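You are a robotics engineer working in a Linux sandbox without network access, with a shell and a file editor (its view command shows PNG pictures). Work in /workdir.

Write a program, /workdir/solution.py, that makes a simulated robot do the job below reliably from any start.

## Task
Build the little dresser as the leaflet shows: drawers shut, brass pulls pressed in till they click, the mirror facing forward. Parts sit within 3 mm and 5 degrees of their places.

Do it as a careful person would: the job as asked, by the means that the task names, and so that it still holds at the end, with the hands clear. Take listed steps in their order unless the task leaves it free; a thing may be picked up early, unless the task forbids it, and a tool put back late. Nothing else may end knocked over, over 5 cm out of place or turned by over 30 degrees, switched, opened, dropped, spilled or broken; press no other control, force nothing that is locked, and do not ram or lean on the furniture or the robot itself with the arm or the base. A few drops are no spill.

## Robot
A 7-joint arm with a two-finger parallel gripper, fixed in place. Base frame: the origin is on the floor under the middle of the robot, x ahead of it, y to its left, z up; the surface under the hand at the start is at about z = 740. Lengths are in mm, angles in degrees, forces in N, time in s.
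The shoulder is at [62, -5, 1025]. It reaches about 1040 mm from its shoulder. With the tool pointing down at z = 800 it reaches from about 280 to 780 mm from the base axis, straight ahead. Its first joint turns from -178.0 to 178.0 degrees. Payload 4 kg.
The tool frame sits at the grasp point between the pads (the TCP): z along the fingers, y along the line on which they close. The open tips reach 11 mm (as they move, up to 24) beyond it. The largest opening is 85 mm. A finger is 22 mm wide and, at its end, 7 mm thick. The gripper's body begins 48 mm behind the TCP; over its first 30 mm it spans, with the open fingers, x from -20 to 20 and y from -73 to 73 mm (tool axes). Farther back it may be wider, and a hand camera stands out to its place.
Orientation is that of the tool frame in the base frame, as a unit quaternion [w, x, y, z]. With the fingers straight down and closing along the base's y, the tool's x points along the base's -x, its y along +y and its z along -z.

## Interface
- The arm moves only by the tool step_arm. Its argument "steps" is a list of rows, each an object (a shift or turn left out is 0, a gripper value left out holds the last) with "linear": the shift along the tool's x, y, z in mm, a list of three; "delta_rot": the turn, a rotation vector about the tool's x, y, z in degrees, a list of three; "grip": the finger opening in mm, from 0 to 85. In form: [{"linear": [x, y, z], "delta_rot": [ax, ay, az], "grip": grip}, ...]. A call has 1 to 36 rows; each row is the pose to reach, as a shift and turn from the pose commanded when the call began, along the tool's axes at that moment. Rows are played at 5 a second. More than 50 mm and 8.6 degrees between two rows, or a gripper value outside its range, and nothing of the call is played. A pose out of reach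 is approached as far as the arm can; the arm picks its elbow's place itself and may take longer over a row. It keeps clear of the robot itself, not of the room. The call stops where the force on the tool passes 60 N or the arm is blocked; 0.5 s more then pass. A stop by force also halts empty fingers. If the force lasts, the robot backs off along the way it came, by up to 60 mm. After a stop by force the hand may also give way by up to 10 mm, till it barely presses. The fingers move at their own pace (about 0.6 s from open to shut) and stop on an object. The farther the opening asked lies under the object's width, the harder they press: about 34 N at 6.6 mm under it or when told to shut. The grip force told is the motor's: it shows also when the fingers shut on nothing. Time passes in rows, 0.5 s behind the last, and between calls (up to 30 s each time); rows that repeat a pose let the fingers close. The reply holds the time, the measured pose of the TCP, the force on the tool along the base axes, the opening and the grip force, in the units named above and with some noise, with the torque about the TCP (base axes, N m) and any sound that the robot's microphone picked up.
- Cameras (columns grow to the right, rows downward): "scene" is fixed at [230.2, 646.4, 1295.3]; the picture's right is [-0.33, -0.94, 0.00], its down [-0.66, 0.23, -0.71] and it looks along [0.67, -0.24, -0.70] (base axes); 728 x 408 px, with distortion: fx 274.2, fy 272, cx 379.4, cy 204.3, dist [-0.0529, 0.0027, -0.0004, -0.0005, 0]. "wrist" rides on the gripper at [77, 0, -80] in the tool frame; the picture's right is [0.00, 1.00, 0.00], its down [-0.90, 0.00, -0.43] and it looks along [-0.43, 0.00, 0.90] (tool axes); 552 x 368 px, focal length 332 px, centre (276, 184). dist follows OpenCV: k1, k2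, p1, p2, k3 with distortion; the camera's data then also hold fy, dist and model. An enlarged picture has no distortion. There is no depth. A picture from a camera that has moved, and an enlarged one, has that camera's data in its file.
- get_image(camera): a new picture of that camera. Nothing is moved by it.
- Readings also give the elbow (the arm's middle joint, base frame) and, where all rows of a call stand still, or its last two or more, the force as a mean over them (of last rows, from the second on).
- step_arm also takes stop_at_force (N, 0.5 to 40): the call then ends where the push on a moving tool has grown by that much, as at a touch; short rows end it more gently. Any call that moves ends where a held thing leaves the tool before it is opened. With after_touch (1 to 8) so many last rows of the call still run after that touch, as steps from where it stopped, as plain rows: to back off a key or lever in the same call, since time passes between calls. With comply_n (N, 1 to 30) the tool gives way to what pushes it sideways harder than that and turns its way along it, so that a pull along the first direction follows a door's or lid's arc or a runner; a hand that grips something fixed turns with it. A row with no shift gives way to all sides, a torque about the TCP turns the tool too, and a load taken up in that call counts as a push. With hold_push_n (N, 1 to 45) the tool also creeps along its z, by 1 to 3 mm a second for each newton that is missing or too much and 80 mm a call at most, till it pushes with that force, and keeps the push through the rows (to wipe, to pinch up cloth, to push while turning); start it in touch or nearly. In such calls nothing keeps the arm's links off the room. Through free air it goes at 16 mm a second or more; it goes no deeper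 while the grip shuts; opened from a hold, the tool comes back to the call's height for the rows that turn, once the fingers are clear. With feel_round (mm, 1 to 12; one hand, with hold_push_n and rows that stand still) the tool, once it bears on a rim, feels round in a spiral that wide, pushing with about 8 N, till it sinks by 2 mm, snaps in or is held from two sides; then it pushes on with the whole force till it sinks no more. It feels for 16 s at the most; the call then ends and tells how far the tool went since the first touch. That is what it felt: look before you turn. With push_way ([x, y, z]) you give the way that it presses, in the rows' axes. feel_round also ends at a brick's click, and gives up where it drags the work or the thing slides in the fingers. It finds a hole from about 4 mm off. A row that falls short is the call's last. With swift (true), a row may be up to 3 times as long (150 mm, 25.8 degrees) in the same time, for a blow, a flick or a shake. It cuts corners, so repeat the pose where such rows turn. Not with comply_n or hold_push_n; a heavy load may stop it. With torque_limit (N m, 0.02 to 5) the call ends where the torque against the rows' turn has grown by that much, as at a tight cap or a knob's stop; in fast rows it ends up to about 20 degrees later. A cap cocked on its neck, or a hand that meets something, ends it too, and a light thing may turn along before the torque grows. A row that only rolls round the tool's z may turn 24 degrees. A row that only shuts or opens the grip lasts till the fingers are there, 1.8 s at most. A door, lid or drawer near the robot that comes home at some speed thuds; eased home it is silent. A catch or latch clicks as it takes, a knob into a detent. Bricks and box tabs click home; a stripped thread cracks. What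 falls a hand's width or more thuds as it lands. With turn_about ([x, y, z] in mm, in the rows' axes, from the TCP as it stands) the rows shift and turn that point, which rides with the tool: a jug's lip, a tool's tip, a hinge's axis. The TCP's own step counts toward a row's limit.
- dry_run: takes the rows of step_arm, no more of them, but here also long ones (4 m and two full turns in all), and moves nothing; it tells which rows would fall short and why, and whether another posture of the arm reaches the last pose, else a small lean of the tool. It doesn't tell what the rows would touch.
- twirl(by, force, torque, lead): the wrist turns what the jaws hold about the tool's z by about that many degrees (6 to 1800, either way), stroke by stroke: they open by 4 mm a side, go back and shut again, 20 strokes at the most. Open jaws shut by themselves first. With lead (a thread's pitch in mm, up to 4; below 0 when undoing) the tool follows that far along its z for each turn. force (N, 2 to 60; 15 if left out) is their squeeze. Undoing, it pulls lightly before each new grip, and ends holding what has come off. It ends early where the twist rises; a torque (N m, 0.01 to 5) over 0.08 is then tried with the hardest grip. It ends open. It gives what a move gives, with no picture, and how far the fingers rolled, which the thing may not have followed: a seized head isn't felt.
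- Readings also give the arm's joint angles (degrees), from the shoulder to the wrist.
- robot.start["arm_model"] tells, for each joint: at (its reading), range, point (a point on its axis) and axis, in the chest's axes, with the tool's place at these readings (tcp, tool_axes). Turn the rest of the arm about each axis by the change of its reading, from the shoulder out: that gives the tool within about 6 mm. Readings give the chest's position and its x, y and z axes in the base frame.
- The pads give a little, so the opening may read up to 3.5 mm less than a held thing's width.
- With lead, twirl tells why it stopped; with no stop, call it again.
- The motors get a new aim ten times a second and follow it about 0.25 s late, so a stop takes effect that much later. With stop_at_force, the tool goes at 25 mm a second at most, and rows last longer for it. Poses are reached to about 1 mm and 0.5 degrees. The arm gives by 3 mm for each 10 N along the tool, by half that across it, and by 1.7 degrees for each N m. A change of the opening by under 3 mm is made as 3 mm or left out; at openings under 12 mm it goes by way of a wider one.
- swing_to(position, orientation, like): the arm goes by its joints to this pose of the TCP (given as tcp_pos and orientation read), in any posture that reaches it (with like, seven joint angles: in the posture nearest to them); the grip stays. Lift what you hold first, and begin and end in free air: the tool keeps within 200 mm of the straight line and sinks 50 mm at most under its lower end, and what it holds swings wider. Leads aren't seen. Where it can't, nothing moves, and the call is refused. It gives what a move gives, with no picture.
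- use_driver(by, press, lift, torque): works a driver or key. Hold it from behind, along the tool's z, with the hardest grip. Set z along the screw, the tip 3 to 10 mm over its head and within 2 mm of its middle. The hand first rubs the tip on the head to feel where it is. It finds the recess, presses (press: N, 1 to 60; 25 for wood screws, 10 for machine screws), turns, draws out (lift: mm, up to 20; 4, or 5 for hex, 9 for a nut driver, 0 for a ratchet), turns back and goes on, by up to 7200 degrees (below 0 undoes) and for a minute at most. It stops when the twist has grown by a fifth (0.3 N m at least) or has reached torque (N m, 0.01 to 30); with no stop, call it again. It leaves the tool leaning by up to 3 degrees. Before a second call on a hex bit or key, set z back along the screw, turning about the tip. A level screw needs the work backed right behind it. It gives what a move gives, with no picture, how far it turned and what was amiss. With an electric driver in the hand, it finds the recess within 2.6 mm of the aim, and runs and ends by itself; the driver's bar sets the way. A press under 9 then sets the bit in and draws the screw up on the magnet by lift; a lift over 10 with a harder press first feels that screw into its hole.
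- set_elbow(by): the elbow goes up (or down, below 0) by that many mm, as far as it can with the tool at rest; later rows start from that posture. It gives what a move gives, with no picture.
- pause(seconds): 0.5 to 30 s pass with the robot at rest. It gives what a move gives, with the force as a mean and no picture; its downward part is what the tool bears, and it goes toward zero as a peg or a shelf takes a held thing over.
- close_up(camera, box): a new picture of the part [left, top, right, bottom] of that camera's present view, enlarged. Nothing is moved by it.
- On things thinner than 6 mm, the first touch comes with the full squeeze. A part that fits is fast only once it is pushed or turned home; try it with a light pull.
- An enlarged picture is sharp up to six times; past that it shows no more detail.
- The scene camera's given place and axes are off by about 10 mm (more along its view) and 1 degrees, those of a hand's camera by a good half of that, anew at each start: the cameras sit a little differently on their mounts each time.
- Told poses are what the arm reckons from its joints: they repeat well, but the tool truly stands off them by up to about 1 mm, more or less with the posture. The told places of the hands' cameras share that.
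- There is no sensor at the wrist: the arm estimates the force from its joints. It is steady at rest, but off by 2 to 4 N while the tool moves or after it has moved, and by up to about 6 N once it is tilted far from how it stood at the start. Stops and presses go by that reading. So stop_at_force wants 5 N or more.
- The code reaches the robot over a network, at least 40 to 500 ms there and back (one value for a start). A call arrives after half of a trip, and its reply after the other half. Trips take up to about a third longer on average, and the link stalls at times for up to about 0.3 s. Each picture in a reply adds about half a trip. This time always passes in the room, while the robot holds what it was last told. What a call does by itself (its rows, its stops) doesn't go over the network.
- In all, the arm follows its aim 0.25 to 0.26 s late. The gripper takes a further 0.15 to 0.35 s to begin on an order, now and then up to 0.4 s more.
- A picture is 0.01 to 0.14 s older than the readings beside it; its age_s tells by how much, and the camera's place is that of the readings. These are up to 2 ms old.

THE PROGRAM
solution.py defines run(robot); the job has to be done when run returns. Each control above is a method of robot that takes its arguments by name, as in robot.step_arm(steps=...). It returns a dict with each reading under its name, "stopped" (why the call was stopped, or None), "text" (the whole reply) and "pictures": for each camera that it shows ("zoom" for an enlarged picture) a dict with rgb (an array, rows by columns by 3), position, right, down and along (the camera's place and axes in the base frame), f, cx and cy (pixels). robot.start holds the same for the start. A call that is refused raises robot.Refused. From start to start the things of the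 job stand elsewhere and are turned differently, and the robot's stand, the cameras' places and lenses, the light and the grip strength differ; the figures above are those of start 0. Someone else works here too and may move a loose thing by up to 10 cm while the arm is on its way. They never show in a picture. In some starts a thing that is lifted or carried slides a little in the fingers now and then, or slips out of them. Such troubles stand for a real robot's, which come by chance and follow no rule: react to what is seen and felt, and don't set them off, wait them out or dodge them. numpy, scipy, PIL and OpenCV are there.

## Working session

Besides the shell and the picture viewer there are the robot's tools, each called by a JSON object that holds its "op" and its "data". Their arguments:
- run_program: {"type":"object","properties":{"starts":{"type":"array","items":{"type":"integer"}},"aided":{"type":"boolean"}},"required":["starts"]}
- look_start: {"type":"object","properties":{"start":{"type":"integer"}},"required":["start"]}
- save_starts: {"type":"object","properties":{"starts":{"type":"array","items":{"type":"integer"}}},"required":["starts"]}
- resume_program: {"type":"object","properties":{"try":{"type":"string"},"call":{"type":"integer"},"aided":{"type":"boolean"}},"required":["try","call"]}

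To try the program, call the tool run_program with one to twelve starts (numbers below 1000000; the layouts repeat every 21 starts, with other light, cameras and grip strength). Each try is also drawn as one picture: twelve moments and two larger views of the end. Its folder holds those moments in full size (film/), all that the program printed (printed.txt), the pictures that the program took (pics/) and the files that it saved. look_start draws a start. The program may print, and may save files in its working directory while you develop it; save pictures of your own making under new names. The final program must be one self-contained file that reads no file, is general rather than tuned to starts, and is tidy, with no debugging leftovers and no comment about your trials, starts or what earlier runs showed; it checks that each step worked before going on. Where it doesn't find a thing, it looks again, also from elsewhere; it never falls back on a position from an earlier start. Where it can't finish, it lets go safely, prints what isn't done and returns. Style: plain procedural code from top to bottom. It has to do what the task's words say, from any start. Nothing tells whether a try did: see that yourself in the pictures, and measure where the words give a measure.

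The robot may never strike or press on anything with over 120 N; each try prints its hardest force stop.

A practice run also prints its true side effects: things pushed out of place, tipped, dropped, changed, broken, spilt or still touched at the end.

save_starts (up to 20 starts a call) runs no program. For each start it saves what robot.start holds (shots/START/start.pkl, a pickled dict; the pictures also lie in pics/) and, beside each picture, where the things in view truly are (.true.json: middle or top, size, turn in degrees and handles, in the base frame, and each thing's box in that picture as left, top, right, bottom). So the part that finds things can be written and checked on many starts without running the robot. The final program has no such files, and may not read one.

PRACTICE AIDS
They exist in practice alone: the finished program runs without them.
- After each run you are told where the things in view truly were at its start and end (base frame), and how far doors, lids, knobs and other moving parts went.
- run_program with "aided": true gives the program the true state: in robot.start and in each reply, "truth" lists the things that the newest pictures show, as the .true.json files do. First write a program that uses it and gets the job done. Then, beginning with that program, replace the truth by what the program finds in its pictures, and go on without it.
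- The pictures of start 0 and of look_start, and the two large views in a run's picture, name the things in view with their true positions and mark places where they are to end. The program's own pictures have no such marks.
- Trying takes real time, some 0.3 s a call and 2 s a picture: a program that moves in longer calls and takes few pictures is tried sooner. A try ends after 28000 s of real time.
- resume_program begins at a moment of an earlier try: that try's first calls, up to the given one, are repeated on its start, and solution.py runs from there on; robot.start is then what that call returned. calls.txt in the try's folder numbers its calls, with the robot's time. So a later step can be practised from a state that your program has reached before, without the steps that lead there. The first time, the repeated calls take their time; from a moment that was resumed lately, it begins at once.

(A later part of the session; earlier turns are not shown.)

```bash
cd /workdir && cat src/f_plan.py
```

```text
# ---------------------------------------------------------------- holds

HOVER = 75


def hold_of(tool, width, opening, cost):
    """The tool's pose in a part's frame, how thick the part is there, and the hold's drawbacks."""
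    return SimpleNamespace(tool=tool, width=width, opening=opening, cost=cost)


def top_holds(width, opening, spot, heading, alongs, leans, foot=None):
    """Holds from above, from either end of a part.

    The camera should see the part's near `foot`: how far out and how high that is, and how far
    out the camera has to be for it.
    """
    found = []
    for end, along, lean in product((0, 180), alongs, leans):
        tool = shift(x=along, z=spot[2]) @ downward(0, lean)
        cost = 0.08 * abs(along) + 0.12 * abs(lean)
        if foot:
            camera = tool @ MOUNT
            _, down, ahead = apply(inverse(camera), (foot[0], 0, foot[1]))
            cost += min(max(foot[2] - camera[0, 3], 0)
                        + 2 * max(-np.degrees(down / ahead) - 27, 0), 20)
        found.append(hold_of(shift(*spot[:2]) @ turn(z=heading + end) @ tool, width, opening, cost))
    return found


def pull_holds():
    """Holds on a pull's head in which the pads end just behind the pin and just over the table."""
    found = []
    for lean in (20, 24, 28, 32):
        tool = downward(-90, -lean)
        fore, rear = apply(tool, [(-11, 0, tips(16)), (11, 0, tips(16))])
        found.append(hold_of(shift(y=-1.2 - fore[1], z=-7 - rear[2]) @ tool, 16, 26, 0.4 * lean - 8))
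    return found


def handling(holds, lift, hosts, looks, way=(0, 0, 1), turns=((0, 0, 0),)):
    """How a part is put in.

    It comes free of its stand after `lift`.  `hosts` tells which parts take it in, and at which
    of its points.  It goes home against `way`, with a look at each of the distances in `looks`,
    the last just before it enters.  It sits the same after each of the `turns`.
    """
    return SimpleNamespace(holds=holds, lift=lift, hosts=hosts, looks=looks, way=np.array(way),
                           turns=[turn(*by) for by in turns])


LEANS = range(-40, 41, 5)
EITHER_WAY = ((0, 0, 0), (0, 0, 180))
SIDE = handling(top_holds(10, 26, (0, 4, 128), 90, range(-20, 31, 10), LEANS, (60, 0, 78)),
                14, {"plinth": (0, 0, 0)}, (50, 19))
HANDLING = {
    "left side": SIDE, "right side": SIDE,
    "back": handling(top_holds(6, 34, (0, 0, 120), 0, range(20, 61, 10), LEANS, (89.5, 0, 107)),
                     14, {"left side": (-89.5, 0, 128), "right side": (89.5, 0, 128)}, (168, 133),
                     turns=EITHER_WAY),
    "drawer": handling(top_holds(9, 25, (0, -4.5, 35), 0, range(-20, 21, 10), LEANS[3:-3], (80, 32, 0)),
                       40, {"left side": (-85, 0, 16), "right side": (85, 0, 16)}, (109, 109), (0, -1, 0)),
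    "top": handling(top_holds(22, 40, (0, 0, 46), 0, (0,), (0,)),
                    20, {"left side": (-90, 0, 4), "right side": (90, 0, 4)}, (42, 12)),
    "pull": handling(pull_holds(), 10, {"drawer": (0, 0, 0)}, (30, 12), (0, -1, 0),
                     [(0, roll, 0) for roll in (0, -20, 20, -40, 40)]),
    "post": handling(top_holds(12, 26, (0, 0, 92), 90, (0,), LEANS, (7.5, 0, 30)),
                     12, {"top": (0, 0, 12)}, (48, 17), turns=EITHER_WAY),
    "mirror": handling(top_holds(8, 30, (0, 0, 100), 0, range(0, 46, 9), LEANS, (66, 0, 84)),
                       14, {"post 1": (-70, 0, 70), "post 2": (70, 0, 70)}, (104, 75, 19)),
}


def side_pinches(inward):
    return [(-5, 5, -56, 64, 0, 133, 0), (-5, 5, -38, 38, 128, 133, 1),
            (*sorted((5 * inward, 12 * inward)), -53.5, 47, 37, 84, 2)]


# Where else the fingers can pinch a part: boxes, each with the axis along which they close.
PINCHES = {
    "left side": side_pinches(1), "right side": side_pinches(-1),
    "back": [(-89.5, 89.5, -3, 3, 0, 127, 1)],
    "drawer": [(-93.7, 93.7, -9, 0, 0, 40, 1), (-78, 78, 97, 103, 4, 32, 1),
               (-84, -78, 0, 97, 4, 32, 0), (78, 84, 0, 97, 4, 32, 0)],
    "top": [(-40, 40, -11, 11, 20, 34, 1), (-105.8, 105.8, -69, 69, 0, 20, 2)],
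    "pull": [(-8, 8, -13, -1, -1.6, 1.6, 0), (-2.5, 2.5, -14, 8, -2.5, 2.5, 1)],
    "post": [(-6, 6, -6, 6, 35, 83, 0), (-6, 6, -6, 6, 35, 80, 1)],
    "mirror": [(-61, 61, -4, 4, 0, 100, 1), (-79, -61, -3, 3, 56, 68, 2), (61, 79, -3, 3, 56, 68, 2)],
}


def pinches(name, frame):
    """All sorts of holds by which the fingers could take a part as it lies."""
    around = joined(solids(frame, boxes_of(name)), obstacles(without=[name]))
    found = []
    for *box, axis in PINCHES[kind_of(name)]:
        low, high = np.reshape(box, (3, 2)).T
        width = high[axis] - low[axis]
        opening = min(width + 14, 85)
        site = pose((low + high) / 2, ((0, 0, 90), (0, 0, 0), (90, 0, 0))[axis])
        half = np.abs((high - low) @ site[:3, :3]) / 2
        face = (np.arange(1500)[:, None] * (0.7549, 0, 0.5698) % 1 * 2 - 1) * half * (1, 0, 1)
        corners = hand_corners(width)
        for angle, flip in product(range(0, 360, 8), (0, 180)):
            base = site @ turn(y=angle) @ turn(z=flip)
            if (frame @ base)[2, 2] > -0.2:
                continue
            x, _, z = apply(inverse(base) @ site, face).T
            weight = apply(inverse(base), middle_of(name))[::2]
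            lowest = apply(frame @ base, corners)[:, 2].min() - state.table
            options = []
            for side, depth in product(np.linspace(x.min() - 7, x.max() + 7, 15), (4, 6, 9, 13, 18, 24)):
                strip = np.abs(x - side) < 11
                tip = z[strip].min() + depth if strip.any() else -999
                covered = strip & (z < tip) & (z > tip - 34)
                area = 4 * half[0] * half[2] * covered.mean()
                step = np.array([side, 0, tip - tips(width)])
                if area > 15 and lowest + (frame @ base)[2, :3] @ step > 0.8:
                    patch = np.array([x[covered].mean(), z[covered].mean()])
                    rim = min(11 - abs(patch[0] - side), tip - patch[1])
                    options.append(hold_of(base @ shift(*step), width, opening, 150 / area + 12 / rim
                                           + 0.7 * np.linalg.norm(patch - weight) / np.sqrt(area)))
            if options:
                tools = np.array([frame @ hold.tool for hold in options])
                gaps = np.minimum(*(clearance(tools, hand_boxes(by), around) for by in (opening, width + 4)))
                for hold, gap in zip(options, gaps):
                    hold.cost += 3 * max(1.5 - gap, 0)
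                found += sorted((hold for hold, gap in zip(options, gaps) if gap > 0.4),
                                key=lambda hold: hold.cost)[:7:2]
    return found


# ---------------------------------------------------------------- places

STEPS = ("right side", "left side", "back", "drawer 1", "drawer 2", "drawer 3", "top",
         "pull 1", "pull 2", "pull 3", "post 1", "post 2", "mirror")

SLOTS = [pose((x, 0, 6), (0, 0, yaw)) for x in (96, 32, -32, -96) for yaw in (0, 180)]
HOLES = [pose((x, 0, 4), (0, 0, yaw)) for x in (-25, 25) for yaw in (0, 90, 180, 270)]
SIDE_RESTS = ("rack", SLOTS, [(turn(), 0), (turn(x=-90), 25), (turn(x=180), 45)])

# Where a part can be set down, and how it can be turned there, with the cost of that.
RESTS = {
    "left side": SIDE_RESTS, "right side": SIDE_RESTS,
    "back": ("rack", SLOTS, [(turn(z=90) @ turn(y=by), 25 * (by % 180 > 0)) for by in (0, 90, 180, 270)]),
    "mirror": ("rack", SLOTS, [(turn(z=90) @ turn(y=by), cost)
                               for by, cost in ((0, 0), (72.2, 25), (-72.2, 25), (180, 45))]),
    "post": ("post holder", HOLES, [(turn(), 0)]),
    "drawer": (None, None, [(turn(), 0), *((turn(y=90 * side) @ turn(z=-5.4 * side), 40) for side in (-1, 1))]),
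    "top": (None, None, [(turn(), 0)]),
    "pull": (None, None, [(turn(y=roll), 0) for roll in (0, 180)]),
}


def stand_of(name):
    """The thing that the part waits in or sits on, or else the part itself."""
    return next((stand for stand, riders in state.riders.items() if name in riders), name)


def move_to_stand(name, stand, frame):
    """Notes that a part has left the stand that it was in, and where it is now."""
    state.riders.get(stand_of(name), {}).pop(name, None)
    if stand:
        state.riders[stand][name] = None
    note(name, frame)


def straightened(name):
    """A part's pose between the fingers: one that leans a little in its stand stands up."""
    stance = state.stances.get(name)
    return state.poses[name] if stance is None else upright(state.poses[name] @ inverse(stance)) @ stance


def tidied(name, frame):
    """Of the poses in which a back or a pull looks just the same, the most upright one."""
    middle = shift(*middle_of(name) * (1, 0, 1))
    step = {"back": 180, "pull": 0.5}.get(kind_of(name), 360)
    return max((frame @ middle @ turn(y=by) @ inverse(middle) for by in np.arange(0, 360, step)),
               key=lambda same: same[2, 2])


def hosts_of(name):
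    hosts = HANDLING[kind_of(name)].hosts
    return {name.replace("pull", host) if host == "drawer" else host: at for host, at in hosts.items()}


def place_of(name):
    """Where a part belongs, going by where the parts that take it in truly stand."""
    place = upright(state.poses["plinth"]) @ PLACES[name]
    points = np.array([apply(inverse(place) @ state.poses[host] @ inverse(PLACES[host]) @ PLACES[name], at)
                       for host, at in hosts_of(name).items()])
    miss = (points - list(hosts_of(name).values())).mean(0)
    miss[2] = state.table + 22 + PLACES[name][2, 3] - place[2, 3] if "pull" in name else miss[2]
    return place @ pose(miss, (0, 0, bearing(points[-1] - points[0])))


def on_way_in(name, out):
    """The part's pose `out` mm before its place; a drawer floats midway between its runners."""
    return place_of(name) @ shift(*(out * HANDLING[kind_of(name)].way + (0, 0, 2.2 * ("drawer" in name))))


def lane_of(name):
    """The part's poses on its way in, from the first look on; a drawer comes down into its lane."""
    frames = [on_way_in(name, out) for out in np.linspace(HANDLING[kind_of(name)].looks[0], 0, 5)]
    return np.array([shift(z=60) @ frames[0]] * ("drawer" in name) + frames)


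def free_spots(name, stance):
    """Some roomy places on the table, not far from a part, where it can stand in this way."""
    hull = cv2.convexHull(np.float32(state.outline))
    low, high = state.outline.min(0), state.outline.max(0)
    frames = np.array([pose((x, y, state.table), (0, 0, yaw)) for x, y, yaw in product(
        np.arange(low[0], high[0], 35), np.arange(low[1], high[1], 35), range(0, 360, 30))])
    corners = corners_of(name, stance)
    frames = frames[[all(cv2.pointPolygonTest(hull, tuple(point[:2]), True) > 10
                         for point in apply(frame, 0.3 * corners)) for frame in frames]]
    others = obstacles(without=[name, "table"])
    if "drawer 3" not in state.riders["plinth"]:
        lane = upright(state.poses["plinth"]) @ shift(y=-120)
        others = joined(others, solids(lane, np.array(block(-100, 100, -60, 60, -20, 100, GREY))))
    room = clearance(frames, np.c_[corners.min(0) - 40, corners.max(0) + 40].reshape(1, 6), others) + 40
    worth = room - np.linalg.norm(frames[:, :3, 3] - middle_of(name, state.poses[name]), axis=1) / 15
    worth[room < 12] = -np.inf
    chosen = []
    while len(chosen) < 70 and worth.max() > -np.inf:
        distance = np.linalg.norm(frames[:, :3, 3] - frames[worth.argmax(), :3, 3], axis=1)
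        chosen += list(frames[(distance == 0) & (worth > -np.inf)])
        worth[distance < 80] = -np.inf
    return chosen


def rests_of(name):
    """The places where a part can be set down, in groups by how it is turned there."""
    stand, sockets, turns = RESTS[kind_of(name)]
    others = obstacles(without=[name])
    groups, spots = [], None
    for rotation, cost in turns:
        points = np.concatenate([apply(rotation, list(product(*box[:6].reshape(3, 2))))
                                 for box in boxes_of(name)])
        stance = shift(0, -middle_of(name, rotation)[1], -points[:, 2].min()) @ rotation
        if stand:
            spots = [upright(state.poses[stand]) @ socket for socket in sockets]
            room = clearance(shift(z=3) @ spots @ stance, boxes_of(name), others)
        else:
            spots = spots if spots and not cost else free_spots(name, stance)
            room = np.full(len(spots), 3)
        groups.append([SimpleNamespace(stand=stand, stance=stance, frame=spot @ stance,
                                       merit=-cost - 2 * max(2 - gap, 0), upright=not cost)
                       for spot, gap in zip(spots, room) if gap > 0.3])
    return [group for group in groups if group]


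# ---------------------------------------------------------------- planning

HOPELESS = -150


def picking(name, frame, hold):
    """The tool's poses above a part, on it, and with the part lifted."""
    tool = frame @ hold.tool
    return [tool @ shift(z=-HOVER), tool, shift(z=HANDLING[kind_of(name)].lift + 20) @ tool]


def merit_of(tools, hold, others):
    """How easily and how clear of the other things the hand gets to these poses; 0 at best."""
    ease = posture(*tools)[1]
    if ease < 1:
        return ease - 200
    room = min(clearance(np.array(tools), hand_boxes(hold.opening), others).min(),
               clearance(tools[1], hand_boxes(hold.width), others)[0])
    return min(ease, 12) - 12 + 2 * (min(room, 5) - 5) - 200 * (room < 0.3)


def ways_in(name, source):
    """The holds and turns with which a part can be put into its place, best first."""
    how = HANDLING[kind_of(name)]
    others, own = obstacles(without=[source, *in_the_way(name)]), solids(np.eye(4), boxes_of(name))
    lane = lane_of(name)
    found = []
    for hold, spin in product(how.holds, how.turns):
        tools = lane @ spin @ hold.tool
        if clearance(hold.tool, hand_boxes(0)[-1:], own)[0] > 3:
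            merit = merit_of([*tools, tools[-1] @ shift(z=-HOVER)], hold, others)
            found.append(SimpleNamespace(merit=merit - hold.cost - 6 * abs(spin[0, 2]), hold=hold, spin=spin))
    return sorted(found, key=lambda way: -way.merit)


def straight_plan(name, frame, ways, others):
    """The best way to take a part from this pose straight to its place."""
    best = SimpleNamespace(merit=-999)
    for way in ways:
        if way.merit < max(best.merit, HOPELESS):
            break
        merit = way.merit + merit_of(picking(name, frame, way.hold), way.hold, others)
        if merit > best.merit:
            best = SimpleNamespace(merit=merit, hold=way.hold, spin=way.spin, rest=None)
    return best


def detour(name, ways=None, hold=None):
    """The best way to set a part down so that it can then be taken in one of these ways.

    With a hold, the part is in the fingers already.
    """
    frame = state.poses[name] if hold else straightened(name)
    others = obstacles(without=[name])
    takes = [(0, hold)] if hold else [
        (merit_of(picking(name, frame, one), one, others) - one.cost, one)
        for one in pinches(name, frame) + ([] if "pull" in name else HANDLING[kind_of(name)].holds)]
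    pairs = []
    for rests in rests_of(name):
        if not rests[0].upright and np.allclose(rests[0].stance, state.stances.get(name, 0)):
            continue
        for rest in rests if ways else ():
            rest.merit += (straight_plan(name, tidied(name, rest.frame), ways, others) if rest.upright
                           else ways[0]).merit
        rests.sort(key=lambda rest: -rest.merit)
        for merit, one in takes:
            tools = np.array([frame, rests[0].frame]) @ one.tool
            leans = np.degrees(np.arccos(-0.999 * tools[:, 2, 2]))
            if (merit > HOPELESS and leans[1] < 88
                    and apply(tools[1], hand_corners(one.width))[:, 2].min() > state.table + 0.3):
                pairs.append((merit - 5 - leans @ leans / 700, one, rests))
    best = SimpleNamespace(merit=-999)
    pairs.sort(key=lambda pair: -pair[0] - pair[2][0].merit)
    for count, (merit, one, rests) in enumerate(pairs):
        if count > 12 and best.merit > pairs[0][0] + pairs[0][2][0].merit - 10 - count / 10:
            break
        for rest in rests:
            if merit + rest.merit > max(best.merit, HOPELESS):
                total = merit + rest.merit + merit_of(picking(name, rest.frame, one), one, others)
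                if total > best.merit:
                    best = SimpleNamespace(merit=total, hold=one, rest=rest)
    return best


def lane_gaps(name):
    """How far each of the things that stand free is from a part on its way in."""
    lane, built = lane_of(name), ["plinth", *state.riders["plinth"]]
    return {other: clearance(lane, boxes_of(name), solids(frame, boxes_of(other))).min()
            for other, frame in state.poses.items() if other not in built and other != state.held}


def in_the_way(name):
    """The loose parts that have to be set aside before this one can go in."""
    return [other for other, gap in lane_gaps(name).items()
            if gap < 6 and other in STEPS and stand_of(other) == other]


def like_parts(name):
    return [part for part in STEPS if kind_of(part) == kind_of(name) and stand_of(part) != "plinth"]


def give_name(name, source):
    """Swaps the names of two like parts."""
    for table in (state.poses, state.stances, *state.riders.values()):
        table.update({b: table.pop(a) for a, b in {name: source, source: name}.items() if a in table})


def plan(name):
    """Which part to move next on the way to having this one in its place, and how."""
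    blocking = in_the_way(name)
    sources = like_parts(name)
    sources = ([part for part in sources if part in blocking]
               or [part for part in sources if part not in state.stances] or sources)
    for other in blocking:
        if other != sources[0]:
            aside = detour(other)
            if aside.merit > HOPELESS or lane_gaps(name)[other] < 2.5:
                return other, aside
    ways = ways_in(name, sources[0])
    plans = [(part, straight_plan(part, straightened(part), ways, obstacles(without=[part])))
             for part in sources]
    if max(one.merit for _, one in plans) < ways[0].merit - 20:
        for part in sources:
            plans.append((part, detour(part, ways)))
            if plans[-1][1].merit > ways[0].merit - 40:
                break
    source, best = max(plans, key=lambda entry: entry[1].merit)
    give_name(name, source)
    return name, best


def choose_front():
    """The plinth is the same from both sides: makes that one the front which suits the arm."""
    poses, riders = state.poses, state.riders
    merits = {}
    for flip in (0, 180):
        state.poses, state.riders = deepcopy((poses, riders))
        note("plinth", poses["plinth"] @ turn(z=flip))
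        merits[flip] = 0
        for name in STEPS:
            ways, blocking = ways_in(name, name), in_the_way(name)
            gap = min(gap for other, gap in lane_gaps(name).items() if other not in blocking)
            merits[flip] += min(gap - 8, 0) - 200 * (gap < 2) + max(
                ways[0].merit - 20, straight_plan(name, straightened(name), ways, obstacles([name])).merit)
            merits[flip] -= 15 * (name == "drawer 1") * max(len(blocking) - any("drawer" in b for b in blocking), 0)
            move_to_stand(name, "plinth", place_of(name))
    state.poses, state.riders = poses, riders
    note("plinth", poses["plinth"] @ turn(z=max(merits, key=merits.get)))
```

```bash
cd /workdir && cat src/g_job.py
```

```text
# ---------------------------------------------------------------- measuring at close range

# How far a part may sit off its place in the dresser, or in its stand: shifts, then turns.
PLAY = {"left side": (0.4, 0.4, 0.2, 0.1, 0.5, 0.3), "right side": (0.4, 0.4, 0.2, 0.1, 0.5, 0.3),
        "back": (0.5, 0.4, 0.3, 0.3, 0.1, 0.2), "drawer": (0.8, 0.6, 0.4, 0.2, 0.1, 0.3),
        "top": (0.5, 0.5, 0.3, 0.1, 0.1, 0.3), "pull": (0.3, 0.5, 0.3, 0.3, 0.3, 0.3),
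        "post": (0.3, 0.3, 0.2, 1.5, 1.5, 1), "mirror": (1.5, 0.5, 0.3, 2, 0.2, 0.4)}
STOCK_PLAY = {"left side": (0.6, 2, 0.3, 0.2, 1, 0.4), "right side": (0.6, 2, 0.3, 0.2, 1, 0.4),
              "back": (3, 1, 0.3, 4, 0.1, 0.6), "mirror": (3, 1, 0.3, 3, 0.1, 0.6),
              "post": (0.5, 0.5, 0.2, 2, 2, 1.5)}


def zoom_on(view, points, margin=15):
    """An enlarged view of these points."""
    pixels = pixels_of(view, points)
    size = np.array(view.free.shape[::-1], float)
    low, high = np.clip(pixels.min(0) - margin, 0, size), np.clip(pixels.max(0) + margin, 0, size)
    half = size * np.clip(((high - low) / size).max(), 0.25, 0.6) / 2
    middle = np.clip((low + high) / 2, half, size - half)
    return look(box=list(np.r_[middle - half, middle + half]))


def brass_share(name, frame, view):
    """How much of a pull at this pose shows as brass."""
    points = apply(frame, SKINS["pull"][0])
    at = pixel_index(view, pixels_of(view, 0.8 * points + 0.2 * middle_of(name, frame)))
    return view.colours[at][view.free[at], BRASS].sum() / max(view.free[at].sum(), 100)


def sight_pull(name, view):
    """Measures a pull that lies in its pocket or on the table; tells whether it is there."""
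    frame = state.poses[name]
    if stand_of(name) == name:
        spread = (6, 3, 0, 0, 0, 10) if name in state.stances else (1.5, 1.5, 0.3, 1, 0, 3)
        frame = fit_pull(name, frame, [zoom_on(view, corners_of(name, frame), 40)], spread)[0]
        note(name, frame)
    return brass_share(name, frame, view) > 0.5


def sight_stock(name):
    """Measures a waiting part from above it; tells whether it is still about where it was."""
    stand, kind = stand_of(name), kind_of(name)
    views = [look()]
    if stand != name and not refine(stand, views):
        if not find_again(stand):
            raise Trouble(f"the {stand} is not to be found")
        return False
    if kind == "pull":
        there = sight_pull(name, views[0])
    elif stand == name and name in state.stances and state.stances[name][2, 2] > 0.99:
        there = refine(name, views)
        if not there and find_again(name):
            return False
    else:
        views.append(zoom_on(views[0], corners_of(name, state.poses[name])))
        spread = STOCK_PLAY[kind] if stand != name and state.stances[name][2, 2] > 0.99 else (
            (1, 1, 1, 0.6, 0.6, 0.6) if name not in state.stances else (2.5, 2.5, 2.5, 2, 2, 2))
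        frame, share, _ = fit(name, state.poses[name], views, spread)
        there = share > 0.4
        note(name, frame)
    if not there:
        lose(name, state.poses[name])
        raise Trouble(f"the {name} is not where it was")
    return True


def sight_dresser(name, views):
    """Measures the dresser, and the parts that are to take this one in."""
    frame, share, _ = fit("plinth", state.poses["plinth"], views, (1.5, 1.5, 0.5, 0.15, 0.15, 0.7))
    if share < 0.3:
        raise Trouble("the dresser is not where it was")
    note("plinth", frame)
    for host in hosts_of(name):
        if host != "plinth":
            note(host, fit(host, state.poses[host], views, PLAY[kind_of(host)])[0])


def nearest_foot(name, view):
    """The lowest of the held part's edge points that the view shows."""
    points = apply(state.poses[name], EDGES[kind_of(name)][0] + EDGES[kind_of(name)][2])
    points = points[view.free[pixel_index(view, pixels_of(view, points))]
                    & (cast(camera_of(view)[:3, 3], points, {name: state.poses[name]})[0] > 0.999)]
    return points[points[:, 2] < points[:, 2].min(initial=1e6) + 10]


def pull_slip(frame, view):
    """How far the held pull shows above this pose, going by the lower rim of its face."""
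    heights = np.arange(-7, 7, 0.05)
    points = apply(frame, [[(x, -13.5, z - 7.2) for x in (-0.6, 0, 0.6)] for z in heights])
    brass = view.colours[(*pixel_index(view, pixels_of(view, points)), BRASS)].mean(1)
    return heights[np.cumsum(brass - 0.7).argmin()]


def sight_held(name, thorough):
    """Measures how the part sits in the fingers; gives the views.

    A thorough look also finds it where it has slid or turned between the pads.
    """
    views = [look()]
    tool = views[0].tool
    if kind_of(name) == "pull":
        if not thorough:
            slip = pull_slip(tool @ state.taken, zoom_on(views[0], corners_of(name, state.poses[name])))
            if abs(slip) > 1.5:
                raise Trouble(f"the {name} has slid in the fingers")
            state.grasp = state.taken @ shift(z=slip)
        return views
    pads = tool @ shift(z=8)
    droop = 1.2 if kind_of(name) == "drawer" else 0.3
    if thorough:
        along = np.cross(tool[:3, 1], (0, 0, 1))
        starts = [shift(*(aside * along - (0, 0, down))) @ tool
                  for down, aside in product((0, 5, 10, 15, 20), (0, -5, 5))]
        starts += [pads @ turn(y=by) @ inverse(pads) @ tool for by in (-8, -5, -2.5, 2.5, 5, 8)]
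        frames = [fit(name, start @ state.taken, views, (2, 0.7, 2 if i else 0.6, droop, 0.5, 0.3), pads)[0]
                  for i, start in enumerate(starts)]
        best = np.argmax([proof(name, frame, views[0]) + 2.5 * (i == 0) for i, frame in enumerate(frames)])
        if best or apart(tool @ state.taken, frames[0])[0] > 2:
            state.taken = centred(inverse(tool) @ frames[best], state.hold)
            state.poses[name] = tool @ state.taken
    foot = nearest_foot(name, views[0])
    if kind_of(name) not in BULKY and len(foot):
        views.append(zoom_on(views[0], foot, 60))
    frame, share, _ = fit(name, tool @ state.taken, views, (1.2, 0.7, 0.6, droop, 0.5, 0.3), pads)
    state.grasp, state.poses[name] = inverse(tool) @ frame, frame
    if not thorough and share < state.share - 0.1:
        return sight_held(name, True)
    state.share = share
    return views


# ---------------------------------------------------------------- handling the parts

BULKY = ("drawer", "top")
NUDGES = ((0, 0), (0, 0), (0, -1.5), (0, 1.5), (1.3, -0.7), (-1.3, -0.7), (1.3, 0.7), (-1.3, 0.7))


def go_to(goal, *later):
    if not travel(goal, *later):
        raise Trouble("no clear way for the arm")


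def centred(grasp, hold):
    """The grasp nearest to this one in which the part lies flat between the pads, as in the hold."""
    miss = offset(np.eye(4), grasp @ hold.tool)
    return pose((miss[0], state.pad_middle, miss[2]), miss[3:] * (0, 1, 0)) @ inverse(hold.tool)


def take(name, hold):
    """Takes a part up; tells whether it was still about where the hold was planned for."""
    grip(max(60, hold.opening))
    planned = picking(name, straightened(name), hold)
    go_to(*planned)
    if not sight_stock(name) or apart(planned[1], straightened(name) @ hold.tool)[0] > 10:
        return False
    above, on, lifted = picking(name, straightened(name), hold)
    grip(hold.opening)
    if creep(on @ shift(z=-20), 8, pace=5) > 2.5 or creep(on, 7) > 2.5:
        slide(above)
        raise Trouble(f"the fingers were stopped on their way to the {name}")
    if abs(grip(0) - hold.width + 1) > 3:
        grip(hold.opening)
        slide(above)
        raise Trouble(f"the fingers missed the {name}")
    state.grasp = state.taken = centred(inverse(measured()) @ straightened(name), hold)
    move_to_stand(name, None, state.poses[name])
    state.held, state.hold = name, hold
    if creep(shift(z=lifted[2, 3] - on[2, 3]) @ state.aim, 20, pace=4) > 3:
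        raise Trouble(f"the {name} does not come free")
    return True


def let_go(name, stand):
    """Opens the fingers and draws the hand back."""
    state.held = None
    move_to_stand(name, stand, measured() @ state.grasp)
    grip(state.hold.opening)
    creep(state.aim @ shift(z=-HOVER), 12, pace=5)


def wriggle(name, pose_at, start, end, way, swing):
    """Feeds the held part in slowly, swinging it a little to all sides; tells whether it went."""
    middle = shift(*middle_of(name))
    tools = []
    for i, out in enumerate(np.arange(start, end, -0.125)):
        aside = np.zeros(3)
        aside[way == 0] = swing * np.sin(2 * np.pi * i / np.array([11, 8]))
        wobble = pose(aside, (0, 0, 0.55 * np.sin(2 * np.pi * i / 6.3)))
        tools.append(pose_at(out) @ middle @ wobble @ inverse(middle) @ inverse(state.grasp))
    return follow(tools, stop_at_force=7)


def set_down(name, rest):
    """Brings the held part to a resting place and lets go."""
    spot = inverse(state.poses[rest.stand]) @ rest.frame if rest.stand else None
    depth = HANDLING[kind_of(name)].lift if rest.stand else 0

    def pose_at(out):
        return shift(z=out) @ (upright(state.poses[rest.stand]) @ spot if rest.stand else rest.frame)

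    def tool(out):
        return pose_at(out) @ inverse(state.grasp)

    go_to(tool(depth + 35), tool(0))
    for attempt in range(4):
        if kind_of(name) != "pull":
            views = sight_held(name, True)
            if rest.stand:
                refine(rest.stand, views)
        if creep(tool(depth + 5), 6, pace=4) < 2 or not rest.stand:
            if attempt:
                wriggle(name, pose_at, depth + 2, depth - 4, np.array([0, 0, 1]), attempt / 2)
            if creep(tool(-2.5), 5, pace=1) < 7 or not rest.stand:
                slide(shift(z=0.7) @ state.aim)
                let_go(name, rest.stand)
                frame = shift(z=pose_at(0)[2, 3] - state.poses[name][2, 3]) @ state.poses[name]
                note(name, tidied(name, frame))
                state.stances[name] = rest.stance @ inverse(frame) @ state.poses[name]
                return
        slide(tool(depth + 12), 3)
    raise Trouble(f"the {name} could not be set down")


def still_out(name):
    """How far the held part still is from its place, along its way in."""
    return (inverse(place_of(name)) @ measured() @ state.grasp)[:3, 3] @ HANDLING[kind_of(name)].way


def press_home(name, tool):
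    """Pushes the held pull into its hole; tells whether it clicked."""
    creep(tool(-1), 8, pace=1.5)
    for out in range(-3, -12, -2):
        if "snap" in state.sounds or still_out(name) > 5 or np.linalg.norm(state.reply["wrist_force"]) > 14:
            break
        slide(tool(out), 2)
    return "snap" in state.sounds


def push_home(name, tool):
    """Pushes the held part home; tells whether it got there.

    A wide part that meets something at one end turns between the pads before any force is felt.
    """
    if kind_of(name) in ("back", "top", "mirror"):
        before = state.grasp
        creep(tool(max(HANDLING[kind_of(name)].looks[-1] - 21, -1.5)), 7, pace=1.5)
        sight_held(name, True)
        if abs(offset(inverse(before), inverse(state.grasp))[4]) > 1.8:
            return False
    return creep(tool(-2.5), 8, pace=2) < 6


def put_in(name, chosen):
    """Brings the held part to its place, pushes it home and lets go."""
    how = HANDLING[kind_of(name)]
    aside = np.zeros(3)

    def pose_at(out):
        return on_way_in(name, out) @ shift(*aside) @ chosen.spin

    def tool(out):
        return pose_at(out) @ inverse(state.grasp)

    def sight(thorough):
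        views = sight_held(name, thorough)
        if kind_of(name) not in BULKY:
            sight_dresser(name, views)

    go_to(*(lane_of(name) @ chosen.spin @ inverse(state.grasp)))
    sight(True)
    for out in how.looks[1:]:
        if creep(tool(out), 6, pace=3) > 2:
            raise Trouble(f"the {name} met something on its way in")
        sight(False)
    state.sounds = ""
    for attempt, aside[how.way == 0] in enumerate(NUDGES):
        mouth = how.looks[-1] - 5
        creep(tool(mouth + 3), 7)
        if attempt or kind_of(name) in ("back", "mirror"):
            wriggle(name, pose_at, mouth + 2, mouth - 3.5, how.way, 1.0 if attempt else 0.3)
        if (press_home if kind_of(name) == "pull" else push_home)(name, tool):
            return let_go(name, "plinth")
        slide(state.aim @ state.grasp @ inverse(chosen.spin) @ shift(*(how.looks[-1] - still_out(name)) * how.way)
              @ chosen.spin @ inverse(state.grasp), 3)
        sight(True)
    slide(tool(how.looks[0]), 3)
    raise Trouble(f"the {name} does not go into its place")


def check(name):
    """Looks whether a part that was let go sits in its place."""
    views = [look()]
    note(name, place_of(name))
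    sight_dresser(name, views)
    if kind_of(name) == "pull":
        share = brass_share(name, place_of(name), views[0])
    else:
        frame, share, _ = fit(name, place_of(name), views, np.maximum(PLAY[kind_of(name)], 0.7))
        note(name, frame)
    if share < 0.45:
        lose(name, state.poses[name])
        raise Trouble(f"the {name} does not show in its place")


# ---------------------------------------------------------------- the job

def prepare():
    """Finds the kit, and how the camera sits on the hand."""
    state.white = white_of(state.robot.start["pictures"]["wrist"]["rgb"])
    views = survey()
    calibrate()
    for name in LOOSE[1:]:
        if name in state.poses:
            refine(name, [best_view(middle_of(name, state.poses[name]), views)], (6, 6, 0.5, 0.1, 0.1, 1.5))
    state.outline = np.concatenate([corners_of(name, frame)[:, :2] for name, frame in state.poses.items()])
    choose_front()


def preview(name):
    """Measures the dresser from near the pose in which a bulky part will hide it."""
    above = (place_of(name) @ (shift(z=60) if name == "top" else shift(y=35, z=100))
             @ ways_in(name, name)[0].hold.tool)
    sight_dresser(name, views_from([shift(z=up) @ above for up in (30, 0, 60)], 1))


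def withdraw():
    """Draws the hand out from among the things, by the roomiest way."""
    if not state.held:
        grip(max(state.reply["gripper_width"], 30))
    others = obstacles()
    if room_along(state.aim[None], others)[0] < 25:
        ways = [-state.aim[:3, 2], np.array([0, 0, 1]), -state.poses["plinth"][:3, 1]]
        paths = [np.array([shift(*far * way) @ state.aim for far in (5, 10, 20, 35, 50)]) for way in ways]
        creep(max(paths, key=lambda path: np.minimum(room_along(path, others), 10).sum())[-1], 15, pace=4)


def put_aside():
    """Sets the held part down where it can be taken again."""
    look()
    chosen = detour(state.held, hold=hold_of(inverse(state.grasp), state.hold.width, state.hold.opening, 0))
    if chosen.merit < HOPELESS:
        raise Trouble(f"there is no place to set the {state.held} down")
    set_down(state.held, chosen.rest)


def recover():
    """Empties the hand, finds what is missing, and measures the things on the table anew."""
    withdraw()
    if state.held:
        put_aside()
    for name in list(state.lost):
        seek(name)
    views = views_of("plinth", state.poses["plinth"], 450, 2)
    if not refine("plinth", views, (6, 6, 0.5, 0.1, 0.1, 3)) and not find_again("plinth"):
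        raise Trouble("the dresser is not to be found")


def advance(name):
    """Makes one move towards having a part in its place."""
    part, chosen = plan(name)
    if chosen.merit < HOPELESS:
        raise Trouble(f"there is no way to take the {part}")
    if kind_of(name) in BULKY and not chosen.rest:
        preview(name)
    if take(part, chosen.hold):
        if chosen.rest:
            set_down(part, chosen.rest)
        else:
            put_in(name, chosen)
            check(name)


def build(name):
    """Gets a part into its place, trying anew after a mishap."""
    troubled = False
    for _ in range(12):
        try:
            if troubled:
                recover()
            troubled = False
            advance(name)
            if stand_of(name) == "plinth":
                return
        except Trouble as trouble:
            print(f"At the {name}: {trouble}.")
            troubled = True
    raise Trouble(f"the {name} could not be put in")


def inspect():
    """Takes the hand clear of the dresser and tells which parts do not show in their places."""
    keep_above(200)
    state.unseen = 0
    views = views_of("plinth", shift(z=90) @ state.poses["plinth"], 400, 3)
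    refine("plinth", views)
    amiss = []
    for name in STEPS:
        place = upright(state.poses["plinth"]) @ PLACES[name]
        if kind_of(name) != "pull":
            frame = fit(name, state.poses[name], views, np.maximum(PLAY[kind_of(name)], 0.7))[0]
            if np.linalg.norm(middle_of(name, frame) - middle_of(name, place)) > 3 or apart(frame, place)[1] > 5:
                amiss.append(name)
    return amiss


def give_up():
    """Sets down what is held, if that can be done, and takes the hand out of the way."""
    try:
        withdraw()
        if state.held:
            put_aside()
        keep_above(200)
    except Trouble as trouble:
        print(f"While clearing away: {trouble}.")


def run(robot):
    begin(robot)
    try:
        prepare()
        for name in STEPS:
            build(name)
        amiss = inspect()
        print(f"Not quite in place: {', '.join(amiss)}." if amiss else "The dresser is built.")
    except Trouble as trouble:
        left = [name for name in STEPS if stand_of(name) != "plinth"]
        print(f"Stopped, since {trouble}. Not put in: {', '.join(left)}.")
        give_up()
```

```bash
cd /workdir && cat dev/wrap.py dev/mk.py dev/lib.py dev/ed.py dev/t_end.py; ls dev runs; cat dev/x1.py
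```

```text
# ================================================================ development wrapper
import base64, pickle, sys, time, traceback, zlib, os
np.set_printoptions(precision=2, suppress=True, linewidth=200)
D = SimpleNamespace(calls=0, pending=[], n=0, truth={}, out=open("trace.txt", "w"), step="prep", t0=time.time())
def say(*a):
    print(*a, file=D.out, flush=True)
def dev_overlay(view, items):
    im = cv2.resize((255 * (view.rgb[:, :, ::-1] / 255.) ** .75).astype(np.uint8), None, fx=2, fy=2, interpolation=cv2.INTER_CUBIC)
    for name, frame in items.items():
        l = edge_lines(name, items, view, 5)
        if not l or not len(l.seen): continue
        gap, w = nearest_edges(l, 1.5)
        tol = 2.2 * np.hypot(0.5, 0.25 * view.focus / l.seen[:, 2])
        for p, g, ww, b, t in zip(l.pixels, gap, w, l.border, tol):
            ok = abs(g) < t and ww > (.15 if b else .08)
            cv2.circle(im, tuple(np.rint(((p + .5) * 2 - .5) * 8).astype(int)), 10, ((0, 255, 0) if b else (255, 255, 0)) if ok else ((0, 0, 255) if b else (255, 0, 255)), -1, cv2.LINE_AA, 3)
    return im
def snapshot():
    return deepcopy({k: v for k, v in vars(state).items() if k not in ("robot", "reply")} | {"reply": {k: v for k, v in state.reply.items() if k not in ("pictures", "truth", "arm_model")}})
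def flush():
    for tag, shot, view, before in D.pending:
        if D.step != "prep" and OVERLAYS:
            im = dev_overlay(view, {k: v for k, v in things_near(view.tool[:3, 3], 300).items() if k != "leaflet"})
            cv2.putText(im, tag, (5, 20), 0, 0.7, (0, 255, 255), 2)
            cv2.imwrite(f"o_{tag}.jpg", im)
        pickle.dump(dict(shot=shot, before=before, after=snapshot()), open(f"v_{tag}.pkl", "wb"))
    D.pending = []
class Proxy:
    def __init__(self, robot):
        self.real, self.start, self.Refused = robot, robot.start, robot.Refused
    def __getattr__(self, name):
        def call(**kw):
            if name not in ("get_image", "close_up"): flush()
            try:
                r = getattr(self.real, name)(**kw)
            except self.Refused as e:
                say("   refused", name, str(e)[:200]); raise
            D.calls += 1
            if name in ("get_image", "close_up"):
                D.shot = dict(list(r["pictures"].values())[0], truth=r.get("truth")); D.truth = r.get("truth") or []
            else:
                extra = {k: v for k, v in r.items() if not k.startswith(("joints allow", "stopped in")) and k not in ("stopped", "text", "time", "tcp_pos", "orientation", "wrist_force", "ft_torque", "gripper_width", "grip_force", "joint angles", "mean force", "elbow", "pictures", "truth", "chest position", "chest axes")}
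                last = kw["steps"][-1] if "steps" in kw else {}
                f = np.array(r["wrist_force"]); who = sys._getframe(1)
                while who.f_code.co_name in ("slide", "follow", "creep", "grip", "swing", "settle", "travel", "go_to"): who = who.f_back
                loud = r["stopped"] or extra or np.abs(f).max() > 3.5
                if name == "step_arm" or loud:
                    say(("!" if loud else " ") + f"#{D.calls} {who.f_code.co_name}", name if not last else f"g{last['grip']}" if "grip" in last else np.round(last["linear"], 1), "at", r["tcp_pos"], "F", np.round(f).astype(int), "w", r["gripper_width"], (r["stopped"] or "").replace("the force on the tool changed by as much as was asked", "touch")[:60].split(";")[0], extra or "")
            return r
        return call
TRUE = {"plinth": "dresser plinth", "left side": "left dresser side", "right side": "right dresser side", "back": "back panel", "drawer": "little drawer", "top": "dresser top", "post": "mirror post", "mirror": "framed mirror", "pull": "brass pull", "rack": "panel rack", "post holder": "post holder", "pull holder": "knob holder", "leaflet": "dresser leaflet"}
def versus(name, frame):
    B = BOXES[kind_of(name)]; c = apply(frame, (B[:, 0:6:2].min(0) + B[:, 1:6:2].max(0)) / 2)
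    ts = [t for t in D.truth if t["name"] == TRUE[kind_of(name)]]
    if not ts: return ""
    t = min(ts, key=lambda t: np.linalg.norm(c - t["centre"]))
    return "e " + " ".join(map(str, np.round([*((c - t['centre']) @ frame[:3, :3]), (bearing(frame[:3, 0]) - t['yaw'] + 90) % 180 - 90], 1))) + (f" tilt {t['tilt']}" if t['tilt'] % 90 else "")
real_look, real_fit = look, fit
def look(box=None):
    view = real_look(box); D.n += 1
    tag = f"{D.calls:04d}_{D.step.replace(' ', '')}_{sys._getframe(1).f_code.co_name}"
    D.pending.append((tag, D.shot, view, snapshot()))
    return view
def fit(name, frame, views, spread, pivot=None, **kw):
    r = real_fit(name, frame, views, spread, pivot, **kw)
    f = sys._getframe(1); who = f.f_code.co_name
    if who not in ("find", "<listcomp>", "locate") and not (who == "sight_held" and spread[0] == 2):
        p = frame if pivot is None else pivot
        say(f" v{D.calls} {name} {who[-6:]} {r[1]:.2f}/{sum(len(m[2]) for m in r[2])}", *np.round(offset(p, r[0] @ inverse(frame) @ p), 1), versus(name, r[0]))
    return r
def wrap(fn, before=None, after=None):
    real = globals()[fn]
    def call(*a, **k):
        t = time.process_time(); b = before(*a, **k) if before else None
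        r = real(*a, **k)
        if after: after(r, b, time.process_time() - t, *a, **k)
        return r
    globals()[fn] = call
def tilt(frame): return round(float(np.degrees(np.arccos(np.clip(frame[2, 2], -1, 1)))))
def hold_text(p):
    return "none" if p.merit < -900 else f"{p.merit:.0f} w{p.hold.width} tool {offset(np.eye(4), p.hold.tool).round()} " + (f"rest {p.rest.stand} {p.rest.frame[:3, 3].round()} tilt {tilt(p.rest.frame)}" if p.rest else "")
def checkpoint(*a):
    flush(); pickle.dump((D.step, D.calls, snapshot()), open(f"c_{D.calls:04d}_{sys._getframe(2).f_code.co_name}.pkl", "wb"))
wrap("plan", checkpoint, lambda r, b, t, n: say(f"-- plan #{D.calls} {r[0]}", hold_text(r[1]), f"{t:.0f}s"))
wrap("locate", None, lambda r, b, t, n, v, g=None: say(f"-- locate #{D.calls} {n} views {len(v)} at {middle_of(n, r[0]).round()} tilt {tilt(r[0])} share {r[1]:.2f} merit {r[2]:.1f}", versus(n, r[0]), f"{t:.0f}s"))
wrap("sight_held", lambda *a: state.taken, lambda r, b, t, n, th: None if b is state.taken else say("-- slid", n, offset(np.eye(4), state.taken @ inverse(b)).round(1)))
wrap("sight_pull", None, lambda r, b, t, n, v: say(f" v{D.calls} {n} {r}", versus(n, state.poses[n])))
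wrap("fit_pull", None, lambda r, b, t, n, f, v, s: len(v) > 1 or say(f" v{D.calls} fit_pull {r[1]:.2f}", offset(f, r[0]).round(1), versus(n, r[0])))
wrap("pull_slip", None, lambda r, b, t, f, v: say(f" v{D.calls} pull_slip {r:.2f}", versus("pull", f)))
wrap("recover", lambda: (checkpoint(), say(f"-- recover #{D.calls} lost {list(state.lost)} held {state.held}")))
wrap("brass_share", None, lambda r, b, t, *a: say(f"   brass {r:.2f}"))
real_print = print
def print(*a, file=None, **k):
    real_print(*a, file=file, **k)
    if file is None: real_print("##", *a, file=D.out, flush=True)
real_swing = swing
def swing(tool, joints):
    key = state.held and D.drops.get(state.held)
    if key and sys._getframe(3).f_code.co_name in ("put_in", "set_down"):
        how = key[0]
        if how[0] > 0:
            key[0] = (how[0] - 1, *how[1:])
        else:
            key.pop(0); by = offset(state.aim, tool); by *= min(1, how[1] / np.linalg.norm(by[:3]), 25 / np.linalg.norm(by[3:])); say("-- inject", how)
            rows = [{"linear": list(by[:3] * i / 5), "delta_rot": list(by[3:] * i / 5), "grip": 0 if i < 2 else 85} for i in range(1, 6)]
            state.robot.step_arm(steps=rows + 3 * rows[-1:])
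            heed(state.robot.step_arm(steps=4 * [{"grip": 0}]), state.aim)
    real_swing(tool, joints)
real_build = build
class Halt(Exception): pass
def build(name):
    flush(); D.step = name
    if name == STOP_AT: raise Halt()
    say(f"== {name} from call {D.calls}, real {time.time() - D.t0:.0f} s")
    real_build(name)
    say("   placed", name, offset(state.poses["plinth"] @ PLACES[name], state.poses[name]))
real_prepare = prepare
def prepare():
    if D.prep:
        keep = {k: getattr(state, k) for k in ("reply", "aim", "opening")}
        vars(state).update(D.prep); vars(state).update(keep)
        state.outline = np.concatenate([corners_of(name, frame)[:, :2] for name, frame in state.poses.items()])
        choose_front()
    else:
        real_prepare(); pickle.dump((None, 0, snapshot()), open("prep.pkl", "wb"))
    say("camera", offset(np.eye(4), state.camera_error))
real_run = run
def unpack(text): return pickle.loads(zlib.decompress(base64.b64decode(text)))
def run(robot):
    robot = Proxy(robot); D.drops = {}
    try:
        if RESUME:
            name, D.calls, snap = unpack(RESUME)
            vars(state).update(snap); state.robot = robot; D.drops = DROPS.get("resume", {})
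            if "experiment" in globals():
                D.step = name or "x"; experiment()
            else:
                D.step = name
                if state.lost or state.held: recover()
                for step in STEPS[STEPS.index(name):]: build(step)
        else:
            D.start, D.prep = unpack(PREP).get(tuple(np.round(robot.start["pictures"]["scene"]["position"])), (None, None))
            D.drops = DROPS.get(D.start, {})
            if "experiment" in globals():
                begin(robot); prepare(); experiment()
            else:
                real_run(robot)
    except Halt:
        pass
    except Exception as e:
        say(traceback.format_exc()); print("FAILED at", D.step, repr(e))
    flush(); print(f"calls {D.calls} real {time.time() - D.t0:.0f} s")
DROPS = {}
"""python3 dev/mk.py [resume=runs/X/s_name.pkl] [stop=name] [plain]"""
import sys,glob,base64,zlib,pickle
a=dict((x.split('=')+[''])[:2] for x in sys.argv[1:])
s=''.join(open(f).read().rstrip('\n')+'\n\n\n' for f in sorted(glob.glob('/workdir/src/*.py'))).rstrip('\n')+'\n'
if 'plain' not in a:
    r=None
    if 'resume' in a:
        b=open(a['resume'],'rb').read()
        if '/v_' in a['resume']:
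            import numpy; v=pickle.loads(b); b=pickle.dumps((None,int(a['resume'].split('/v_')[1][:4]),v[a.get('when','before')]))
        r=base64.b64encode(zlib.compress(b)).decode(); print('resume at call',pickle.loads(b)[1])
    s+=open('/workdir/dev/wrap.py').read()+f"RESUME = {r!r}\nSTOP_AT = {a.get('stop')!r}\nOVERLAYS = {'noov' not in a}\n"
    import json,os,numpy as np
    P={}
    for n in filter(None,a.get('prep','').split(',')):
        f=sorted(glob.glob(f'/workdir/runs/*_start{n}/prep.pkl')+glob.glob(f'/workdir/runs/019_start{n}/s_rightside.pkl'))[-1]
        P[tuple(np.round(json.load(open(os.path.dirname(f)+'/pics/000_scene.json'))['position']))]=(int(n),pickle.load(open(f,'rb'))[2])
    s+=f"PREP = {base64.b64encode(zlib.compress(pickle.dumps(P))).decode()!r}\n"
    if 'extra' in a: s+=open(a['extra']).read()
open('/workdir/solution.py','w').write(s); compile(s,'s','exec'); print(len(s.splitlines()),'lines')
import pickle,time,sys,glob
for f in sorted(glob.glob('/workdir/src/*.py')): exec(compile(open(f).read(),f,'exec'))
np.set_printoptions(precision=2,suppress=True,linewidth=190)
PAL=np.array([(128,128,128),(0,200,0),(0,60,255),(120,200,240),(200,0,200),(0,255,255),(255,200,0)],np.float32)
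def load(run,s):
    st=pickle.load(open(f'/workdir/shots/{s%21}/start.pkl','rb')); begin(SimpleNamespace(start=st))
    state.white=white_of(st['pictures']['wrist']['rgb'])
    L=pickle.load(open(f'/workdir/runs/{run}_start{s}/log.pkl','rb'))
    truth={}
    for l in L:
        for t in l['truth'] or []: truth[(t['name'],tuple(t['centre']))]=t
    return L,list(truth.values())
def overlay(view,items,sc=2):
    im=cv2.resize((255*(view.rgb[:,:,::-1]/255.)**.75).astype(np.uint8),None,fx=sc,fy=sc,interpolation=cv2.INTER_CUBIC)
    for name,frame in items:
        l=edge_lines(name,dict(items),view,5)
        if not l or not len(l.seen): continue
        gap,w=nearest_edges(l,1.5)
        for p,g,ww,b in zip(l.pixels,gap,w,l.border):
            ok=abs(g)<1.3 and ww>(.15 if b else .05)
            cv2.circle(im,tuple(np.rint(((p+.5)*sc-.5)*8).astype(int)),8,((0,255,0) if b else (255,255,0)) if ok else ((0,0,255) if b else (255,0,255)),-1,cv2.LINE_AA,3)
    return im
def tile(ims,n,out='/workdir/dev/g1.png'):
    ims=list(ims)
    while len(ims)%n: ims.append(ims[0]*0)
    cv2.imwrite(out,np.vstack([np.hstack(ims[i:i+n]) for i in range(0,len(ims),n)]))
TRUE = {"plinth": "dresser plinth", "left side": "left dresser side", "right side": "right dresser side", "back": "back panel", "drawer": "little drawer", "top": "dresser top", "post": "mirror post", "mirror": "framed mirror", "pull": "brass pull", "rack": "panel rack", "post holder": "post holder", "pull holder": "knob holder", "leaflet": "dresser leaflet"}
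def true_of(T,name,frame):
    c=middle_of(name,frame); ts=[t for t in T if t['name']==TRUE[kind_of(name)]]
    return min(ts,key=lambda t:np.linalg.norm(c-t['centre'])) if ts else None
def err(T,name,frame):
    t=true_of(T,name,frame)
    return ((middle_of(name,frame)-t['centre'])@frame[:3,:3]).round(1) if t else None
def loadv(f,when='before'):
    v=pickle.load(open(f,'rb')); vars(state).update(v[when]); return view_of(v['shot']),v['shot'].get('truth') or []
def vf(run,n): return glob.glob(f'/workdir/runs/{run}/v_{n:04d}_*')[0]
def loadc(f):
    step,n,snap=pickle.load(open(f,'rb')); vars(state).update(snap); return step
def crop(v,name,frame,size=300,dots=True,margin=25):
    p=pixels_of(v,corners_of(name,frame)); c=(p.min(0)+p.max(0))/2; h=np.ptp(p,axis=0).max()/2+margin; k=size/2/h
    M=np.array([[k,0,size/2-k*c[0]],[0,k,size/2-k*c[1]]])
    im=cv2.warpAffine(np.uint8(255*(v.rgb[:,:,::-1]/255)**.7),M,(size,size),flags=cv2.INTER_CUBIC)
    l=dots and edge_lines(name,{**things_near(frame[:3,3]),name:frame},v,5)
    if l:
        for q in l.pixels: cv2.circle(im,tuple(np.rint(M@np.r_[q,1]).astype(int)),1,(255,255,0),-1)
    return im
def sub(path, *pairs):
    path='/workdir/'+path; s=open(path).read()
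    for a,b in zip(pairs[::2],pairs[1::2]):
        assert s.count(a)==1,(path,s.count(a),a)
        s=s.replace(a,b)
    open(path,'w').write(s)
def redef(path,name,text):
    import re
    path='/workdir/'+path; s=open(path).read()
    m=re.search(r'^def %s\(.*?(?=^\S|\Z)'%name,s,re.S|re.M); assert m,name
    m2=re.compile(r'^(?=\S)',re.M).search(s,m.start()+1); end=m2.start() if m2 else len(s)
    open(path,'w').write(s[:m.start()]+(text.strip('\n')+'\n\n\n' if text else '')+s[end:])
exec(open('/workdir/dev/lib.py').read())
# offsets of the parts from their places (plinth frame), from the truth in the last views, and my own estimates
def truth_offsets(f):
    v=pickle.load(open(f,'rb')); T=v['shot'].get('truth') or []; P=v['after']['poses']['plinth']
    pl=[t for t in T if t['name']=='dresser plinth']
    if not pl: return {}
    pl=pl[0]; yaw=bearing(P[:3,0]); F=shift(*pl['centre'][:2],762)@turn(z=yaw)
    out={}
    for n in STEPS:
        t=true_of(T,n,F@PLACES[n])
        if t:
            d=(t['centre']-middle_of(n,F@PLACES[n]))@F[:3,:3]
            if np.linalg.norm(d)<12: out[n]=d
    return out
if __name__=='__main__':
  for run in sys.argv[1:]:
    print(run)
    fs=sorted(glob.glob(f'{run}/v_*check.pkl'))
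    for f in fs[6:]:
        o=truth_offsets(f); print('  ',f.split('/')[-1][7:13],*(f'{n[:2]}{n[-1]}{np.round(o[n][:2],1)}' for n in ('right side','left side','top','post 1','post 2','mirror') if n in o))
dev:
base.py
cal0.npy
cal0.py
dims.py
drops
e1.py
e2.py
e3.py
e4.py
e5.py
e6.py
e7.py
e8.py
e9.py
ed.py
fit0.png
fit1.png
fit2.png
fit3.png
fit4.png
fit5.png
fit6.png
fitk0.png
fitk1.png
fitk2.png
g1.png
g2.png
grid.py
kin.py
lib.py
mk.py
mk_drops.py
nav.py
o1.txt
o2.txt
ov0.png
ov1.png
overview.py
p1.py
p2.py
r1.py
r2.py
rect.py
src_v1
t1.py
t2.py
t_arm.py
t_arm2.py
t_cal.py
t_dbg.py
t_drop.py
t_end.py
t_kin.py
t_lane.py
t_leaf.py
t_loc.py
t_p.py
t_p2.py
t_plan.py
t_plan.py.new
t_see.py
tr.sh
vis.py
wrap.py
x1.py
x2.py
x_survey.py

runs:
002_start1
003_start0
004_start0
005_start0
006_start0
007_start3
008_start0
009_start0
010_start13
010_start16
010_start2
010_start4
010_start5
010_start8
011_start13
011_start16
011_start5
012_start0
012_start5
013_start0
013_start5
014_start5
015_start5
016_start0
017_start5
018_start5
019_start1
019_start2
019_start27
019_start28
019_start29
019_start3
019_start30
019_start4
019_start52
019_start53
019_start54
019_start55
020_start28
020_start29
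021_start29
022_start29
023_start1
023_start2
023_start3
023_start4
024_start105
024_start106
024_start107
024_start108
024_start109
024_start110
024_start111
024_start112
024_start113
024_start114
024_start115
024_start116

JOBS = {1: [("right side", 60), ("pull 1", 60), ("top", 80)], 2: [("back", 60), ("post 1", 50), ("drawer 1", 60)],
        3: [("mirror", 60), ("pull 2", 100), ("drawer 2", 100)], 4: [("left side", 100), ("post 2", 100), ("top", 40)]}
def experiment():
    for name, far in JOBS[D.start]:
        D.step = name; say("==", name, D.calls)
        try:
            others = obstacles(without=[name])
            if "pull" in name: hold = detour(name).hold
            else: hold = max(HANDLING[kind_of(name)].holds, key=lambda h: merit_of(picking(name, straightened(name), h), h, others) - h.cost)
            assert take(name, hold)
            D.drops = {name: [(0, far)]}
            def put_in():
                for up in (150, 200, 100):
                    for yaw in (0, 180, 90, 270):
                        if travel(shift(z=up) @ state.poses["plinth"] @ turn(z=yaw) @ inverse(state.grasp)): return
            put_in()
        except Trouble as t: print(t)
        troubled = True
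        for i in range(5):
            try:
                if troubled: recover()
                troubled = False
                checkpoint(); t0 = time.process_time()
                chosen = detour(name); say("-- detour", D.calls, hold_text(chosen), round(time.process_time() - t0))
                if chosen.merit < HOPELESS: break
                if take(name, chosen.hold):
                    set_down(name, chosen.rest)
                    if chosen.rest.upright:
                        print("recovered", name); break
            except Trouble as t:
                print(t); troubled = True
                if "not to be found" in str(t): state.lost.clear(); break
```

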